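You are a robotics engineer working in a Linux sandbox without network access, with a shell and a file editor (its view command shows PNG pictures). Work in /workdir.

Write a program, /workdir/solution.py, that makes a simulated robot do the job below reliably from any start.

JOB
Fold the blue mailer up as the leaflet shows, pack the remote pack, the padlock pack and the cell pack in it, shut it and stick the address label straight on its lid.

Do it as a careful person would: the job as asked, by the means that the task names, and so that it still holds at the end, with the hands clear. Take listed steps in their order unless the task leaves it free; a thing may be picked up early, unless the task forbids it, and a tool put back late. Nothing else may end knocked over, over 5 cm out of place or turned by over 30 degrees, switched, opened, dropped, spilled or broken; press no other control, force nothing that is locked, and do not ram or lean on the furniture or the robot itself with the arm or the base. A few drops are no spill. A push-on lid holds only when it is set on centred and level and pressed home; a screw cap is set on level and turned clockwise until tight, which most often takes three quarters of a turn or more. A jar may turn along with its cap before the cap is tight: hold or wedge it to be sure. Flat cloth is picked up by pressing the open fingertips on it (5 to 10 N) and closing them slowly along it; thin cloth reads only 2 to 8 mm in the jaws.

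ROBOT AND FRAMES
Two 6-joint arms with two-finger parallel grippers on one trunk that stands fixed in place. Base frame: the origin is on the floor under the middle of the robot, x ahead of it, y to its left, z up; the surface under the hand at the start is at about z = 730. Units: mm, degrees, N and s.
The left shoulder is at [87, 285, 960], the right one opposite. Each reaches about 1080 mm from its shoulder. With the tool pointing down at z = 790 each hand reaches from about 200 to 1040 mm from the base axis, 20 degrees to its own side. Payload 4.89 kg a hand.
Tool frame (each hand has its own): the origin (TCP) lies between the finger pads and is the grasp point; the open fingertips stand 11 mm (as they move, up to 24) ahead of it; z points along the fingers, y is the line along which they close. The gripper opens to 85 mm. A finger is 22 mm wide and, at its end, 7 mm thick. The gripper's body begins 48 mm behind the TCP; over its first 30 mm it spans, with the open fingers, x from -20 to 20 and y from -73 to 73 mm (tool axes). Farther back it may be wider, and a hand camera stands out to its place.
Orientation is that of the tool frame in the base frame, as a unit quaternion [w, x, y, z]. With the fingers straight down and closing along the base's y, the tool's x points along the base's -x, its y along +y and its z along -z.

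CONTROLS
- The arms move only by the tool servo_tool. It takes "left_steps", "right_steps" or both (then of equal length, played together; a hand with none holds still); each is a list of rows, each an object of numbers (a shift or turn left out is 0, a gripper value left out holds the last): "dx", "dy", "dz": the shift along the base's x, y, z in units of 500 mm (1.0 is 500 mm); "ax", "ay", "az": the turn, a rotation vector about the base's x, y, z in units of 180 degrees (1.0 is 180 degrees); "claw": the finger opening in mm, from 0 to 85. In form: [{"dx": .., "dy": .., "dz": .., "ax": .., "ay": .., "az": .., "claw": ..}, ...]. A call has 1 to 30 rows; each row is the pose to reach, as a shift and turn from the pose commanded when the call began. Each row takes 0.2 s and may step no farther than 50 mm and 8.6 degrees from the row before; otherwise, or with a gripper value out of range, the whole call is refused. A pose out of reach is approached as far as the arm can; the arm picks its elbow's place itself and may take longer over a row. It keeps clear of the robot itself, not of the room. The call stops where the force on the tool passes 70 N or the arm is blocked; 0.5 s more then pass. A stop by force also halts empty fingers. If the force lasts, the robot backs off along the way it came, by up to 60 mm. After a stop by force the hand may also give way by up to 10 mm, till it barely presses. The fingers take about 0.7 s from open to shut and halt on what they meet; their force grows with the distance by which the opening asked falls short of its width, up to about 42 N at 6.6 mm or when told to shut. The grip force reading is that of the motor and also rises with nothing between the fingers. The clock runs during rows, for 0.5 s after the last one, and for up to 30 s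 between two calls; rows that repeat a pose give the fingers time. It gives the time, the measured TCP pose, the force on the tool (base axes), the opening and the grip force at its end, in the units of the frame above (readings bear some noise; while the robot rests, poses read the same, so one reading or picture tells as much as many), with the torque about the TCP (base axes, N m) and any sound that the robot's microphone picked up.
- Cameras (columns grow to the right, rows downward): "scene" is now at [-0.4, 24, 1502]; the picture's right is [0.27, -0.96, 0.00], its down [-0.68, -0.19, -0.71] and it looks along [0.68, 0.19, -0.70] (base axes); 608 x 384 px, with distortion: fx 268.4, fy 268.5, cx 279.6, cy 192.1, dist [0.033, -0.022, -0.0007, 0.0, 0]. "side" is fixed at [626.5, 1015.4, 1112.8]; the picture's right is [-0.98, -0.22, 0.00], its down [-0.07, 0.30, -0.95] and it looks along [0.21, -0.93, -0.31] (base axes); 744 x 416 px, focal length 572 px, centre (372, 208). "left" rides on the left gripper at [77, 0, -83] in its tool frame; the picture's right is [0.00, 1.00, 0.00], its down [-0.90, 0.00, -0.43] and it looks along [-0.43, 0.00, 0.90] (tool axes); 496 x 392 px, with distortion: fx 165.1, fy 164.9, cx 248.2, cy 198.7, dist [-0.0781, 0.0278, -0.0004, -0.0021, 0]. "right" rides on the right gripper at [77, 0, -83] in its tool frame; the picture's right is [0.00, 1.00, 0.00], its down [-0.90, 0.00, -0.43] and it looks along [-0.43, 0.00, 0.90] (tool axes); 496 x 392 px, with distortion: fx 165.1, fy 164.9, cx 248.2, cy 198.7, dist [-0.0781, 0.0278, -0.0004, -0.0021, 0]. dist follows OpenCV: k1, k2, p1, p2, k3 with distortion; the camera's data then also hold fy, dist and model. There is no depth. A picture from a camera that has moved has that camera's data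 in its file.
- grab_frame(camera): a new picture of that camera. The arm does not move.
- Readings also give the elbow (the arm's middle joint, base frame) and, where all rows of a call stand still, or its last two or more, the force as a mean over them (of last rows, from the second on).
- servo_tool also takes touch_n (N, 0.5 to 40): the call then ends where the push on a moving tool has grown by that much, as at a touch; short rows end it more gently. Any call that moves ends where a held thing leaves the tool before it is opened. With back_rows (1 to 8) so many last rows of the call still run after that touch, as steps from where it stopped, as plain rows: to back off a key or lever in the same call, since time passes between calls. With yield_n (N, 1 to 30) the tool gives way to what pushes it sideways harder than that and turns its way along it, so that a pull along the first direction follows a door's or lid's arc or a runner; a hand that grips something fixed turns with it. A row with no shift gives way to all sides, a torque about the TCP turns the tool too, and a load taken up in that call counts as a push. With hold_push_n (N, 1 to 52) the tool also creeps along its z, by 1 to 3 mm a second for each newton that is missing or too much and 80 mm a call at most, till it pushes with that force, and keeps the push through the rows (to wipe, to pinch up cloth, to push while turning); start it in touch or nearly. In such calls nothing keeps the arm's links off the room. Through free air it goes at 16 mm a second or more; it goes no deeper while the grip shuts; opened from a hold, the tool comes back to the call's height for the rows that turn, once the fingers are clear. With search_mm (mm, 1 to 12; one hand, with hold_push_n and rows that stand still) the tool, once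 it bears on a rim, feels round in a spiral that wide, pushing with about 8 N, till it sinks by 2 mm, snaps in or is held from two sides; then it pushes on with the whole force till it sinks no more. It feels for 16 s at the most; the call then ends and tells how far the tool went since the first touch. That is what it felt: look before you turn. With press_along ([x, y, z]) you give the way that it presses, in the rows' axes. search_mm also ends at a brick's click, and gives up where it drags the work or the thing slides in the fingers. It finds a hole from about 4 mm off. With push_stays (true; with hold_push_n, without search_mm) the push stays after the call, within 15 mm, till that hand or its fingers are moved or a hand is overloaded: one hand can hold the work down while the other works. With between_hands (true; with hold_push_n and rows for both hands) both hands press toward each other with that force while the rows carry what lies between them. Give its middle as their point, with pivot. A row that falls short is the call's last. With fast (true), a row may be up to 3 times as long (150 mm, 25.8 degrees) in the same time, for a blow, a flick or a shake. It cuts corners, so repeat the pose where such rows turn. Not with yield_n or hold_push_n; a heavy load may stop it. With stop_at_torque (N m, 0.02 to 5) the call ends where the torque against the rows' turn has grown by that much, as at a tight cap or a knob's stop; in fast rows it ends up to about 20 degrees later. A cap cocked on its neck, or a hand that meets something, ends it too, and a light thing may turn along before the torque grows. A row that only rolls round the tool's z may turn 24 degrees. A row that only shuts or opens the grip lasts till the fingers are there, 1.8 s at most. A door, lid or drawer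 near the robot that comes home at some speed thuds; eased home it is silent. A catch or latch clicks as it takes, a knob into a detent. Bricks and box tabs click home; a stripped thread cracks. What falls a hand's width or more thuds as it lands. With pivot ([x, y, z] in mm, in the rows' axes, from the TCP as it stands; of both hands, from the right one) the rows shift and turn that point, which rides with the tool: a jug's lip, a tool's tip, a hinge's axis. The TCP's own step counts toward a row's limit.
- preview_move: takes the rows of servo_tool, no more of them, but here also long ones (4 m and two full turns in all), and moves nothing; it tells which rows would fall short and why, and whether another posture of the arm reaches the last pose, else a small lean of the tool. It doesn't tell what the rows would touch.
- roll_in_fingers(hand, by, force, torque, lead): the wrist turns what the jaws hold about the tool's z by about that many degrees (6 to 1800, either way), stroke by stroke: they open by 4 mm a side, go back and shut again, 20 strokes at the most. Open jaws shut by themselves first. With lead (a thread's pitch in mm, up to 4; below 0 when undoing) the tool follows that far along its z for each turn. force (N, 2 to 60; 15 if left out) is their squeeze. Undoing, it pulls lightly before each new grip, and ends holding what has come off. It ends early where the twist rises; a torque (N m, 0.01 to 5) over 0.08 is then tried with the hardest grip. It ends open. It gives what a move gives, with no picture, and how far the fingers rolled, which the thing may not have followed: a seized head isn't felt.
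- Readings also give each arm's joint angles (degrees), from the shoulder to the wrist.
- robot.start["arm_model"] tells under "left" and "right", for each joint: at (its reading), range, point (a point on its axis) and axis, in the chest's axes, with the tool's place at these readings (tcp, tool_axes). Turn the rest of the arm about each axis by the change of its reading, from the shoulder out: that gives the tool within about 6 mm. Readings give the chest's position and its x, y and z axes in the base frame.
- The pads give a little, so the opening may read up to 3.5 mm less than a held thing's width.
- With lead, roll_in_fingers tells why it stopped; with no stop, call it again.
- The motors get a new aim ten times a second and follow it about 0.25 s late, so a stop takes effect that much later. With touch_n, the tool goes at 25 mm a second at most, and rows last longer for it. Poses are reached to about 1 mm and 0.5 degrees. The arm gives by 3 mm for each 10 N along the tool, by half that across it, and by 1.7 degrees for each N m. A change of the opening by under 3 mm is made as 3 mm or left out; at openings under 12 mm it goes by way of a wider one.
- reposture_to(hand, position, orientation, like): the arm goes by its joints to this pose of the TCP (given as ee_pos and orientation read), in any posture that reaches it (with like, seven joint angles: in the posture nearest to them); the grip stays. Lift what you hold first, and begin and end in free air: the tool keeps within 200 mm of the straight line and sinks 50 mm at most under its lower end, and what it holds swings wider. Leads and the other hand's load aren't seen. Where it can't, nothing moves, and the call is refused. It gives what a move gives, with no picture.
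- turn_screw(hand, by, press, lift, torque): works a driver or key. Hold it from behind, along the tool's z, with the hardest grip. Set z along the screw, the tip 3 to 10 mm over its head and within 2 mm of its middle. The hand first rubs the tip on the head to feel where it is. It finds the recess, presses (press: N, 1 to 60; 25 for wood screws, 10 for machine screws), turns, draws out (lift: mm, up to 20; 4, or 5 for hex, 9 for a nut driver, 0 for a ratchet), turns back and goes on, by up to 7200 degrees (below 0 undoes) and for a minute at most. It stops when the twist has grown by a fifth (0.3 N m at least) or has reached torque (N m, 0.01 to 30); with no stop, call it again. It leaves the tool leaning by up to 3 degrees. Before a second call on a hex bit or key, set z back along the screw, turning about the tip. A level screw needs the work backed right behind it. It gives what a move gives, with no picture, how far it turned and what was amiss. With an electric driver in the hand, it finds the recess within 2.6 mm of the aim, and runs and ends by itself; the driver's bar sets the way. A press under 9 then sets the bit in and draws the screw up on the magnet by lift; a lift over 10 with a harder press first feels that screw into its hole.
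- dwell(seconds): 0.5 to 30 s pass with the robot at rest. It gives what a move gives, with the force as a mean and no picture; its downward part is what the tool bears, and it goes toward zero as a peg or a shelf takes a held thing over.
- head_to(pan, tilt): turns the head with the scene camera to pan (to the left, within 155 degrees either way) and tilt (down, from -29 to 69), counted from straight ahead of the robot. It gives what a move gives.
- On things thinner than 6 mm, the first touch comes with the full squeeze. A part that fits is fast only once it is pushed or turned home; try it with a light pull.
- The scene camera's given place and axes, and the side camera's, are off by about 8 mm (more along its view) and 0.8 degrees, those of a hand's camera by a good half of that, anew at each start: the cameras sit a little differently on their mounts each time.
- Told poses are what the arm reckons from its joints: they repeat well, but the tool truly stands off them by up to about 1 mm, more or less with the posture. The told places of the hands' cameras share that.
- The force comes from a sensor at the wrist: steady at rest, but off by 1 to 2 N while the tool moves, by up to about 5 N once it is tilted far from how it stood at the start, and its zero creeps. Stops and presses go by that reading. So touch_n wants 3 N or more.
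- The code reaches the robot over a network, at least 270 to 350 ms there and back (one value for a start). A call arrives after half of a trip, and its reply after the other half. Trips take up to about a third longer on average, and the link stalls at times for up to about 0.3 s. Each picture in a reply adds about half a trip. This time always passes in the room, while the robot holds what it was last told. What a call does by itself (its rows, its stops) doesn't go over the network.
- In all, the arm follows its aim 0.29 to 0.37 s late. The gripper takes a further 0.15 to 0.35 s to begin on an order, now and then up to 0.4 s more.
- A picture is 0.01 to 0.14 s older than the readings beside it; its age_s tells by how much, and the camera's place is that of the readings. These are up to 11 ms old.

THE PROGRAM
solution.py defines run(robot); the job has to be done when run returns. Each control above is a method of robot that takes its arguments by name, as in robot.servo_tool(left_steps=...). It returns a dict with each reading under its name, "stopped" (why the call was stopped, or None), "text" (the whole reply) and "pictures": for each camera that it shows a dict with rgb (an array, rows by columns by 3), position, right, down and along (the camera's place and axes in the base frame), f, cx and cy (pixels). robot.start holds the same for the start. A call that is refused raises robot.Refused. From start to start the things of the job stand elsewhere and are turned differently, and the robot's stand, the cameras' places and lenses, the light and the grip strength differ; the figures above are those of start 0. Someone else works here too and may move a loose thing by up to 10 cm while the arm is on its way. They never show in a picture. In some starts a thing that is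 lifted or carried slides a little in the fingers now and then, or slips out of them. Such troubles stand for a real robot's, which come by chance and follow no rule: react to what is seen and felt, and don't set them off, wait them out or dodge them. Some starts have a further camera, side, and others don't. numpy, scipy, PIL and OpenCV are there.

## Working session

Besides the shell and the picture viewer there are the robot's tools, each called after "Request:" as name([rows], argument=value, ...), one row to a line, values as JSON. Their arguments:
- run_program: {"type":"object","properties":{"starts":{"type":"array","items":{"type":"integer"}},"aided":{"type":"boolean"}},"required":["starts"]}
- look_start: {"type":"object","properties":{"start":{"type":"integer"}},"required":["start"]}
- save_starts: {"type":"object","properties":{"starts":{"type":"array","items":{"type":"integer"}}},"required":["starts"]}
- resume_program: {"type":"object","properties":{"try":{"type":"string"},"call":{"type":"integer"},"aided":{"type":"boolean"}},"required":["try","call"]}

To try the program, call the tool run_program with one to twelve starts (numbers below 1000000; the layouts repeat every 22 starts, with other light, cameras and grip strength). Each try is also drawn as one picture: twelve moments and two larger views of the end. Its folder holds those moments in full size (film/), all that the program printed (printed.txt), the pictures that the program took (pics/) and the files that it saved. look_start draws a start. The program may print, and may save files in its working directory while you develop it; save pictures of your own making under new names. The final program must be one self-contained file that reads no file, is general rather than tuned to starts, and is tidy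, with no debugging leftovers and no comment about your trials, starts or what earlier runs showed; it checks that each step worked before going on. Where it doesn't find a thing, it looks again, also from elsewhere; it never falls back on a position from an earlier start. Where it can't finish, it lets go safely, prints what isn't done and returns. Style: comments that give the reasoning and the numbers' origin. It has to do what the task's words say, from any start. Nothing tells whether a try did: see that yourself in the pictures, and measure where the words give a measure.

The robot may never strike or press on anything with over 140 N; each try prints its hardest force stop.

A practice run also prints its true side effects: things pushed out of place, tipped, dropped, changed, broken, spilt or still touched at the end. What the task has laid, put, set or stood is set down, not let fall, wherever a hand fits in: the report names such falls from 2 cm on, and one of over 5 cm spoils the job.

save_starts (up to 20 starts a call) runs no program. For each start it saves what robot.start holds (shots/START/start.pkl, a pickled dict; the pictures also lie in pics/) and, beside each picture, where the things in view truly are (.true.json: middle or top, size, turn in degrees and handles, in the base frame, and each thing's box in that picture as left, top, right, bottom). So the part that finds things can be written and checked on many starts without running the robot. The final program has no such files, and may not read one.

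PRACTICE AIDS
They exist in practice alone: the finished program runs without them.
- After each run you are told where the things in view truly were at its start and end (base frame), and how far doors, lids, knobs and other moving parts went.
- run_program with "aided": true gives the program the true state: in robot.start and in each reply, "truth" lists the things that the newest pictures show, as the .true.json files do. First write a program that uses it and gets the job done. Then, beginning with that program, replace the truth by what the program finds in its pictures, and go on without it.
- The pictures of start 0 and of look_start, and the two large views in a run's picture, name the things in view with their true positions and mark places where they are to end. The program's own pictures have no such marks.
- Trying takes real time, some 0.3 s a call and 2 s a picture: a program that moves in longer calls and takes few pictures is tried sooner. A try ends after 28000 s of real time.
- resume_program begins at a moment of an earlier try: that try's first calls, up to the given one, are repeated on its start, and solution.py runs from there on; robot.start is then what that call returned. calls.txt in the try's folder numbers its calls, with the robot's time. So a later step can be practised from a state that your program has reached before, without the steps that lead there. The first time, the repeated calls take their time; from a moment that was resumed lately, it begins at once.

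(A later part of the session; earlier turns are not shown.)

View /workdir/start0/pics/000_scene.png

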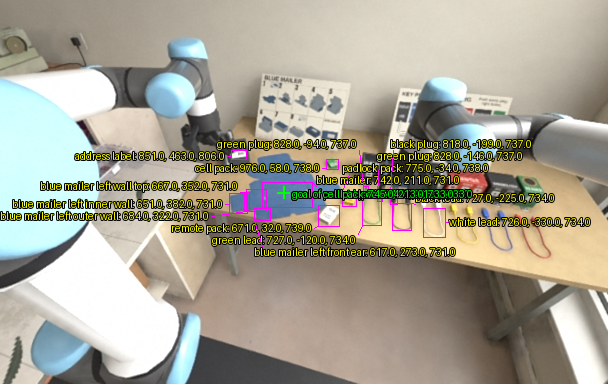

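View /workdir/w/lay.png

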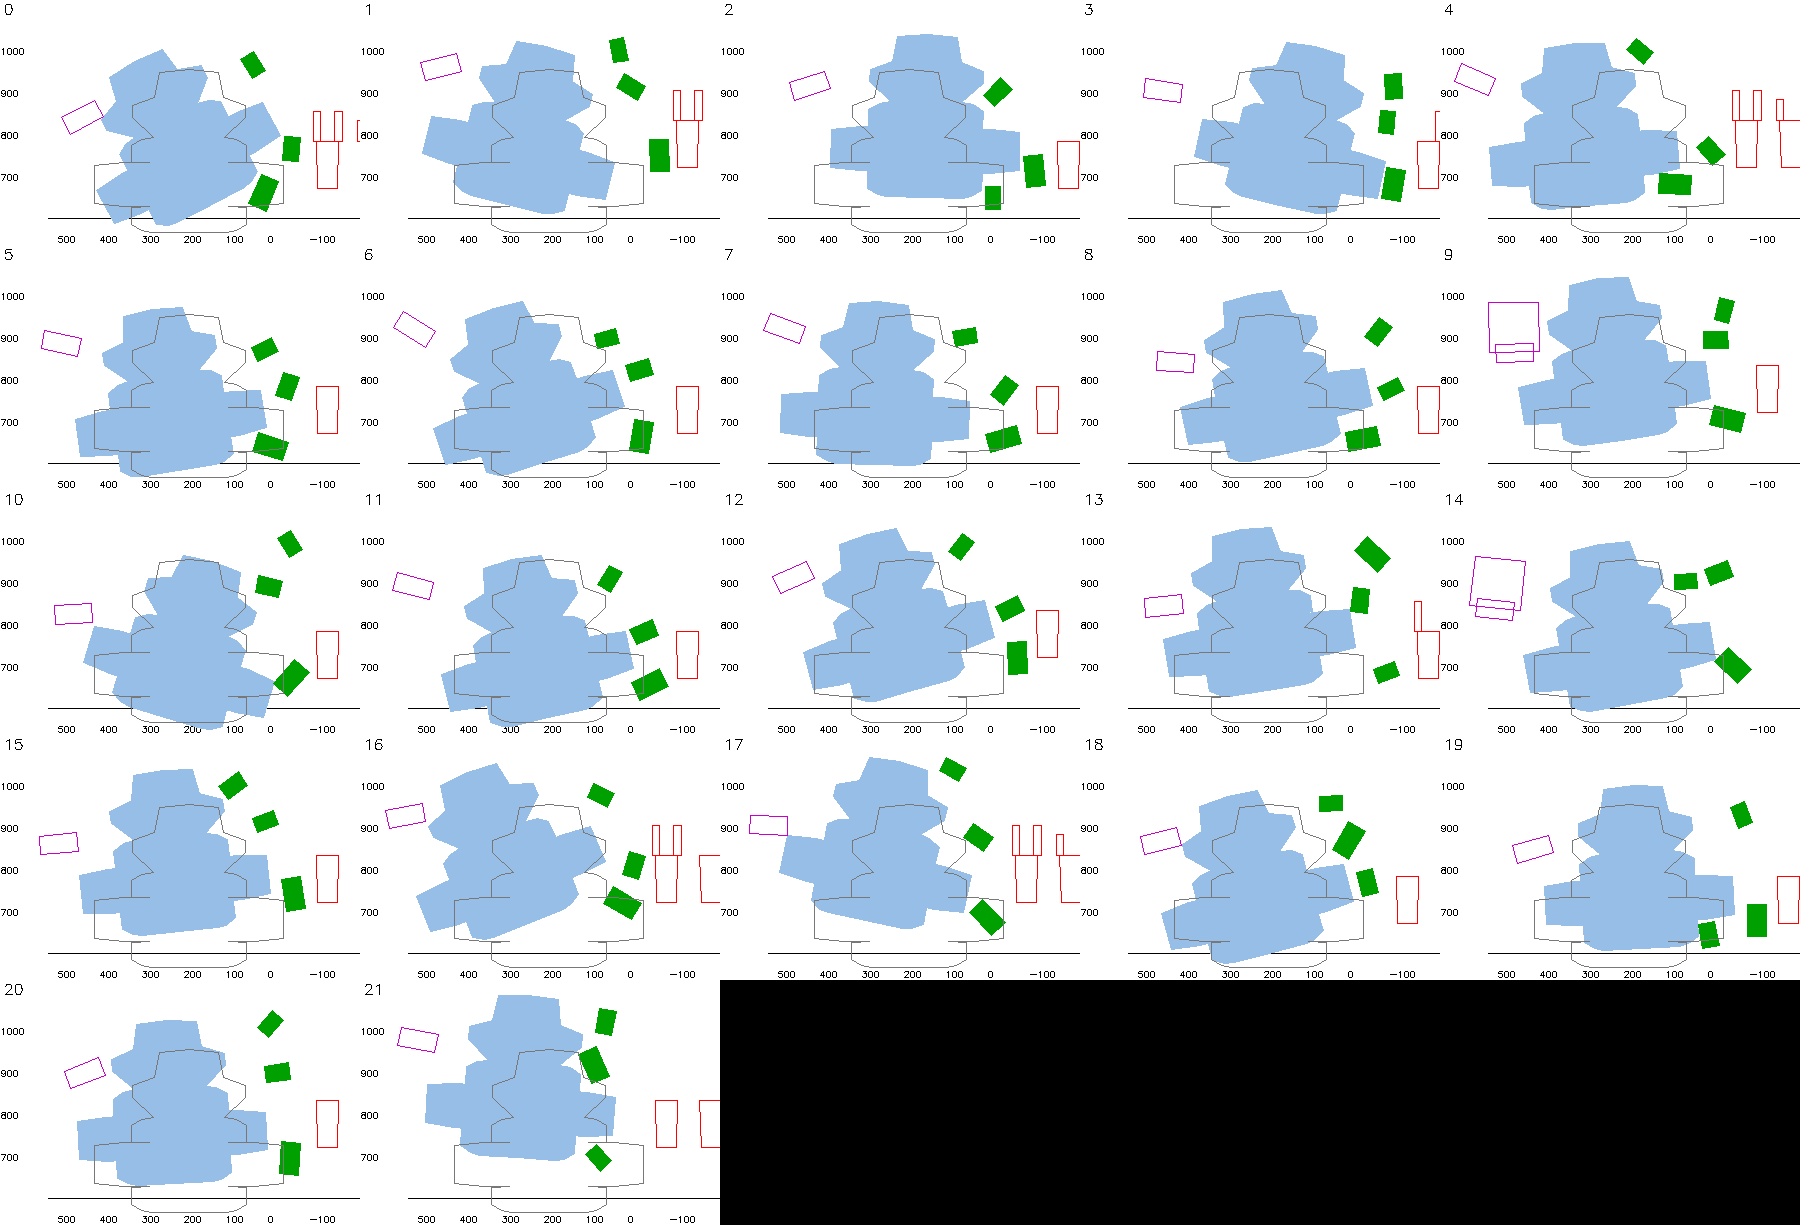

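```bash
cd /workdir; cat w/lay.py; cat w/v2.py; cat w/v3.py; cat runs/029_start8/solution.py | tail -60; cat runs/029_start8/log.txt
```

```text
import json,glob,numpy as np,cv2
sc=.42
def P(x,y): return (int((660-y)*sc),int((1130-x)*sc))
half=[(-113.4,0),(-113.4,89.8),(-109,112),(-94,136),(-54,136),(-52.5,93),(-52.5,156),(-45,224),(45,224),(52.5,156),(52.5,93),(54,136),(94,136),(109,112),(113.8,85),(160,135),(190,135),(209,82),(268,71),(274,0)]
out=np.array(half+[(u,-v) for u,v in half[::-1]])
def poly(im,pts,c,yaw,col,fill=False):
    a=np.radians(yaw);R=np.array([[np.cos(a),-np.sin(a)],[np.sin(a),np.cos(a)]]);q=np.array([P(*p) for p in np.array(pts)@R.T+c[:2]])
    (cv2.fillPoly(im,[q],col) if fill else cv2.polylines(im,[q],True,col))
ims=[]
for n in range(22):
    T={}
    for f in glob.glob(f'../shots/{n}/pics/*.true.json'):
        d=json.load(open(f)); d=d if isinstance(d,list) else d['things']
        for t in d: T[t['name']+str(t.get('centre'))]=t
    im=np.full((245,360,3),255,np.uint8); cv2.putText(im,str(n),(3,14),0,.5,(0,0,0))
    cv2.line(im,P(610,545),P(610,-200),(0,0,0))
    for y in range(-100,600,100): cv2.putText(im,str(y),(P(0,y)[0]-10,242),0,.3,(0,0,0))
    for x in range(700,1100,100): cv2.putText(im,str(x),(0,P(x,0)[1]),0,.3,(0,0,0))
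    for t in T.values():
        nm=t['name']
        if nm=='blue mailer': poly(im,out,t['centre'],t['yaw']+90,(230,190,150),True)
    for t in T.values():
        nm=t['name']
        if nm.startswith('blue'): continue
        if 'corners' in t: cv2.polylines(im,[np.array([P(*c[:2]) for c in t['corners']])],True,(0,0,255))
        elif 'size' in t and 'centre' in t:
            a,b=t['size'][0]/2,t['size'][1]/2
            if t.get('tilt',0)>45: a,b=t['size'][0]/2,t['size'][2]/2
            poly(im,[(a,b),(a,-b),(-a,-b),(-a,b)],t['centre'],t['yaw'],(0,160,0) if 'pack' in nm else (200,0,200) if 'label' in nm else (0,0,255),'pack' in nm)
    poly(im,out,(690,210),0,(120,120,120))
    ims.append(im)
ims+=[ims[0]*0]*3
cv2.imwrite('lay.png',np.vstack([np.hstack(ims[i:i+5]) for i in range(0,25,5)]))
exec(open('/workdir/w/vt.py').read())
def calib(n):
    V,T,M=survey(n); t=T['blue mailer']; C=[v for k,v in V if k=='cal']; S=[blueness(v) for v in C]
    s=dict(x=t['centre'][0]+5,y=t['centre'][1]-5,yaw=t['yaw']+92)
    s,q=fit(MAILER,s,C,S,dict(x=20,y=20,yaw=10),reaches=(12,8))
    s,q=fit(MAILER,s,C,S,dict(x=20,y=20,yaw=10),[M['left'],M['right']],reaches=(8,5,4,3,2,2))
    return V,T,M,s,q
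if __name__=='__main__':
    I=[];N={}
    for n in SV:
        V,T,M,s,q=calib(n); t=T['blue mailer']; N.update(T)
        print(n,vec(s['x'],s['y'],s['yaw'])-vec(*t['centre'][:2],t['yaw']+90),round(q,2),M['left'],M['right'])
        if n in(3,17):
            X,Y=np.meshgrid(np.arange(1150,560,-1.),np.arange(660,-320,-1.),indexing='ij'); P=np.stack([X,Y,0*X+730],-1)
            for k in(1,6,8): I.append(cv2.resize(np.uint8(np.nan_to_num(sample(V[k][1].rgb,V[k][1].project(P))))[:,:,::-1],None,fx=.65,fy=.65,interpolation=cv2.INTER_AREA))
    sheet(I,3)
    for k,t in N.items():
        if not k.startswith('blue m'): print(k,t.get('centre'),t.get('size'),t.get('foot_top_z'))
exec(open('/workdir/w/v2.py').read().split("if __name__")[0])
I=[]
for n in SV:
    V,T,M,s,q=calib(n); t0=time.time(); W=[v for k,v in V[:9] if k!='label1']
    tb=Table(W,s); o=f'{n} edge {tb.edge:.1f} {tb.yaw} t{time.time()-t0:.1f}'
    K=[(MAILER,s)]
    for k,(nm,(blk,col)) in enumerate(PACKS.items()):
        st,sc=tb.find(blk,col,W); t=T[nm]; err=lambda a:vec(a['x']-t['centre'][0],a['y']-t['centre'][1],wrap(a['yaw']-t['yaw']-90,180)).round(0).astype(int)
        s3,q3=tb.locate(blk,col,[V[9+k][1]],st,110)
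        K.append((blk,st))
        o+=f' |{sc:.2f} {err(st)} {err(s3)}{q3:.2f}'
    t=T['address label']; st,sc=tb.find(LABEL,'white',W[:4],FEEDER); s3,q3=tb.locate(LABEL,'white',[V[4][1]],st,30)
    o+=f' |L {sc:.2f} {err(st)} {err(s3)}{q3:.2f}'
    tb.map(W,K); im=np.full(tb.low.shape+(3,),255,np.uint8)
    for a,b in K: im[tb.under(a,b)]=(230,190,150)
    im[tb.low]=(0,0,255); im[tb.tall]=0; I.append(cv2.copyMakeBorder(im[::-1,::-1],2,2,2,2,0))
    o+=f' t{time.time()-t0:.0f}'
    print(re.sub(r'\s+',' ',o),flush=True)
sheet(I,3)
import sys; sys.path.insert(0,'/workdir/w')
from ch3 import *
def run(robot):
    b=G(robot)
    try:
        L=b.thing('address label'); M=b.thing('blue mailer')
        var={873:0,854:1,851:2,858:3}[int(L['centre'][0])]
        def lab(tag):
            t=b.thing('address label')
            if t: open('log.txt','a').write(f"   {tag} label {b.F.T@(np.array(t['centre'])-b.O)} size {t['size']} yaw {t['yaw']+90} tilt {t['tilt']} z {t['foot_top_z']}\n")
        b.O=A(*L['centre'][:2],730); b.F=rz(L['yaw']+90)
        pit=35; dep=(12,12,7,12)[var]; v0=(0,0,0,30)[var]
        P=lambda u,z,w,p=pit,v=v0:b.T((u,v,z),ry(p-90)@rz(-90)@DOWN,w)
        b.go('look',left=b.T((-60,0,170),ry(-20)@DOWN,85)); b.pic('left'); lab('start')
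        b.go('pre',left=[P(-70,130,30),P(-55,92,30),P(-40,80,30)]); b.go('in',left=P(-22+dep,76.5,30),step=10,wait=1); b.pic('left')
        b.go('pinch',left=P(-22+dep,76.5,0),wait=4); b.pic('left'); lab('pinched')
        b.go('peel',left=[P(-22+dep,84,0),P(-22+dep+2,100,0),P(-22+dep,130,0)],step=6,wait=1); b.pic('left'); lab('peeled')
        b.O=A(*M['centre'][:2],733); b.F=rz(M['yaw']+90)
        free=44-dep
        b.go('over',left=[P(-10,150,0),P(22-free*cosd(pit),free*sind(pit)+25,0)],right=[b.T((0,-150,150),DOWN,85),b.T((10,-50,45),rx(25)@rz(90)@DOWN,85)]); b.pic('right'); lab('over')
        b.go('touch',left=P(22-free*cosd(pit),free*sind(pit),0),step=5,wait=1); b.pic('right'); lab('touch')
        b.go('lay',left=[P(22-free*cosd(pit)-2,13,0),P(22-free*cosd(pit)-4,8,0)],step=3,wait=1); b.pic('right'); lab('lay')
        R=rx(25)@ry(10)@rz(90)@DOWN; Q=lambda u,v,z:b.T((u,v,z),R,0,(-11,0,0))
        if var!=1:
            b.go('',right=[Q(16,-70,50),Q(16,-15,25),Q(16,-15,6)]); b.go('press',right=Q(16,-15,-3),step=4,wait=2); b.pic('right'); lab('press')
        u0=22-free*cosd(pit)-4
        b.go('open',left=b.T((u0,v0,8),ry(pit-90)@rz(-90)@DOWN,14,(0,-7,0)),wait=4); b.pic('right'); lab('open')
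        for d in (8,16,40):
            b.go(f'out{d}',left=b.T((u0-d,v0,8),ry(pit-90)@rz(-90)@DOWN,14,(0,-7,0)),step=4,wait=1); b.pic('right'); lab('out')
        b.go('up',left=b.T((-60,0,90),ry(-20)@DOWN,85),right=b.T((10,-50,45),rx(25)@rz(90)@DOWN,85)); b.pic('right'); b.pic('left'); lab('end')
    except Stop: pass
#1 look L(-61,0,170)F(-1,0,1)w85 R(-196,-666,320)F(-1,0,0)w85 M(-89,-247,1)y12 
   start label [ 0.  0. 76.] size [89.0, 44.0, 0.0] yaw -4.0 tilt 0 z [805.0, 806.0]
#3 pre L(-40,0,80)F(-2,-1,0)w30 R(-196,-666,320)F(-1,0,0)w85 M(-89,-247,1)y12 
#4 in L(-15,0,76)F(-2,0,0)w30 R(-195,-665,320)F(-1,0,0)w85 M(-89,-247,1)y12 
#6 pinch L(-16,1,74)F(-5,0,0)w3 R(-195,-665,320)F(-1,0,0)w85 M(-89,-247,1)y12 
   pinched label [ 0.  0. 76.] size [89.0, 44.0, 0.0] yaw -4.0 tilt 0 z [806.0, 806.0]
#8 peel L(-15,0,130)F(-1,-1,0)w0 R(-195,-665,320)F(-1,0,0)w85 M(-89,-247,1)y12 
   peeled label [ -2.   -0.1 120. ] size [89.0, 44.0, 0.0] yaw -4.0 tilt 35 z [837.0, 863.0]
#10 over L(-8,1,46)F(-1,0,0)w0 R(10,-50,45)F(-1,2,0)w85 M(0,0,-2)y12 
   over label [ 5.1 -0.1 37. ] size [89.0, 44.0, 0.0] yaw 11.0 tilt 35 z [756.0, 783.0]
#12 touch L(-8,1,21)F(-1,0,1)w0 R(10,-50,45)F(-1,2,0)w85 M(0,0,-2)y12 
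   touch label [ 5.1 -0.1 12. ] size [89.0, 44.0, 0.0] yaw 11.0 tilt 33 z [733.0, 758.0]
#14 lay L(-12,0,9)F(-1,1,2)w2 R(10,-50,45)F(-1,2,0)w85 M(2,0,-2)y12 
   lay label [ 3.9 -0.8  6. ] size [89.0, 44.0, 0.0] yaw 11.0 tilt 15 z [733.0, 745.0]
#17 press L(-12,0,8)F(1,0,-3)w2 R(17,-25,6)F(-7,0,26)w0 M(2,0,-2)y12 
   press label [ 3.9 -0.8  5. ] size [89.0, 44.0, 0.0] yaw 11.0 tilt 13 z [733.0, 744.0]
#19 open L(-9,0,13)F(-2,-1,-1)w11 R(18,-25,6)F(-3,1,25)w0 M(2,0,-2)y12 
   open label [ 7.8 -1.7 15. ] size [89.0, 44.0, 0.0] yaw 6.0 tilt 25 z [733.0, 763.0]
#21   (left) L(-17,1,14)F(-1,0,-1)w14 R(18,-25,5)F(-1,1,4)w0 STOP:stopped in row 3 (left hand): the held thing left the tool;  M(2,0,-2)y12 
#22 out8 L(-17,0,14)F(-1,0,0)w14 R(18,-25,5)F(-2,1,3)w0 M(2,0,-2)y12 
   out label [4.1 0.1 2. ] size [89.0, 44.0, 0.0] yaw 11.0 tilt 4 z [733.0, 737.0]
#24 out16 L(-24,0,14)F(-1,0,0)w14 R(18,-25,5)F(-2,1,3)w0 M(2,0,-2)y12 
   out label [4.1 0.1 2. ] size [89.0, 44.0, 0.0] yaw 11.0 tilt 4 z [733.0, 736.0]
#26 out40 L(-48,-1,14)F(-1,0,0)w14 R(18,-25,5)F(-2,1,3)w0 M(2,0,-2)y12 
   out label [4.1 0.1 1. ] size [89.0, 44.0, 0.0] yaw 11.0 tilt 3 z [733.0, 736.0]
#28 up L(-60,0,90)F(0,0,0)w85 R(11,-50,44)F(-1,2,0)w85 M(2,-2,-1)y12 
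   end label [ 3.7 -1.8  0. ] size [89.0, 44.0, 0.0] yaw 12.0 tilt 0 z [733.0, 734.0]
```

```bash
cd /workdir
cat w/v1.py; cat runs/030_start3/log.txt | cut -c1-400 | head -4; ls runs/030_start3 runs/030_start3/pics | head -40; sed -n 1,30p runs/028_start2/text.txt | cut -c1-250; grep -h "stopped" runs/02[6-9]*/text.txt | cut -c1-330 | sort | uniq | head -8
```

```text
exec(open('/workdir/w/vt.py').read())
acc=0;cnt=0
for n in (1,7,12,18,20):
    d=f'/workdir/runs/025_start{n}/pics/'; m=np.zeros(6); T=truth(n)['blue mailer']
    V0=[View(c,pic(d+f'000_{c}.png'),np.zeros(6)) for c in('scene','left')]
    t=time.time(); s,sc=search(MAILER,dict(x=760,y=230,yaw=0),V0,[blueness(v) for v in V0],200,range(-48,49,6)); t1=time.time()-t
    V=[View('left',pic(f),m) for f in sorted(glob.glob(d+'*left.png'))[1:4]]; S=[blueness(v) for v in V]
    s1,q1=fit(MAILER,s,V,S,dict(x=20,y=20,yaw=10),reaches=(12,8,5))
    s2,q=fit(MAILER,s1,V,S,dict(x=20,y=20,yaw=10),[m],reaches=(5,4,3,2,2))
    print(n,T['centre'],T['yaw']+90,'|',fs(s),round(sc,2),'|',fs(s1),'|',fs(s2),round(q,2),m,round(t1,1),round(time.time()-t,1),flush=True)
    u,v=np.meshgrid(np.arange(290,-130,-1/3),np.arange(240,-240.1,-1/3),indexing='ij'); R,p=placed(s2); P=np.stack([u,v,0*u+3],-1)@R.T+p
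    for x in V:
        o=sample(x.rgb,x.project(P))
        for o in (o,o[:,::-1]):
            ok=np.nan_to_num(o.max(2,keepdims=True))>75; acc=acc+np.where(ok,o,0); cnt=cnt+np.float32(ok)
im=np.uint8(acc/np.maximum(cnt,1))[:,:,::-1].copy(); np.save('/workdir/w/blank.npy',im)
for f,R,p in MAILER.faces(dict(x=0,y=0,yaw=0)):
    for q in f.points@R.T+p: cv2.circle(im,(int(round((240-q[1])*3)),int(round((290-q[0])*3))),1,(0,0,255),-1)
cv2.imwrite('/workdir/w/m.jpg',im[:,:760])
remote pack [691.0, -87.0, 739.0] [46.0, 76.0, 18.0] -99.0
{'stopped': None, 'text': 'every row is in reach', 'every row is in reach': '', 'truth': [{'name': 'blue mailer', 'centre': [752.0, 160.0, 731.0], 'size': [186.0, 103.0, 3.0], 'yaw': -103.0, 'tilt': 0, 'foot_top_z': [730.0, 733.0]}, {'name': 'remote pack', 'centre': [691.0, -87.0, 739.0], 'size': [46.0, 76.0, 18.0], 'yaw': -99.0, 'tilt': 0, 'foot_top_z': [730.0, 748.0]}, {'name': 'blue mailer insi
padlock pack [924.0, -86.0, 738.0] [40.0, 58.0, 17.0] 93.0
{'stopped': None, 'text': 'right hand would fall short: row 1 (row 1: joint 3 at its end (1 is at the shoulder); short by 8.0 mm and 1.0 degrees; another posture of the arm reaches the last pose)', 'right hand would fall short': 'row 1 (row 1: joint 3 at its end (1 is at the shoulder); short by 8.0 mm and 1.0 degrees; another posture of the arm reaches the last pose)', 'truth': [{'name': 'blue mai
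runs/030_start3:
calls.txt
film
film.png
log.txt
pics
printed.txt
solution.py
views.pk

runs/030_start3/pics:
000_left.json
000_left.png
000_right.json
000_right.png
000_scene.json
000_scene.png
000_side.json
000_side.png
003_left.json
003_left.png
006_left.json
006_left.png
009_left.json
009_left.png
011_left.json
011_left.png
014_left.json
014_left.png
018_right.json
018_right.png
020_right.json
020_right.png
023_right.json
023_right.png
025_right.json
025_right.png
029_right.json
029_right.png
033_right.json
#1 
time_s: 303.1
left_ee_pos: [692.7, 311.6, 954.2]
left_orientation: [0.001, 0.009, 1.0, 0.002]
left_contact_force: [-0.2, -0.5, -0.2]
left_ft_torque: [0.07, -0.04, -0.01]
left_grip_width: 0.0
left_grip_force: 20.8
left_joint angles: [-2.2, 23.2, 0.0, 90.0, 113.3, 90.3, -3.2]
left_elbow: [228.0, 419.9, 1351.2]
right_ee_pos: [678.5, 111.2, 785.6]
right_orientation: [0.132, 0.008, 0.991, -0.004]
right_contact_force: [-0.8, 0.1, -0.8]
right_ft_torque: [0.04, -0.17, 0.0]
right_grip_width: 9.7
right_grip_force: 27.9
right_joint angles: [33.9, 52.4, 0.0, 71.9, 136.8, 98.9, 33.9]
right_elbow: [335.9, -225.9, 1219.1]
left joints allow a turn about the tool's z of: [170.0, -170.0]
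chest position: [0.0, 0.0, 959.9]
chest axes: [[1.0, 0.0001, 0.0], [-0.0001, 1.0, 0.0], [0.0, 0.0, 1.0]]
head pan, tilt: [12.9, 43.1]
#2 
time_s: 308.2
left_ee_pos: [743.1, 236.4, 939.7]
left_orientation: [0.182, 0.689, 0.677, -0.185]
left_contact_force: [0.5, -1.7, -0.1]
left_ft_torque: [0.21, 0.01, -0.04]
left_grip_width: 50.0
left_grip_force: 0.2
stopped in row 14 (right hand): the held thing left the tool; the commanded pose is now the measured one
stopped in row 22 (left hand): the arm was blocked; the commanded pose is now the measured one
stopped in row 3 (left hand): the held thing left the tool; the commanded pose is now the measured one
```

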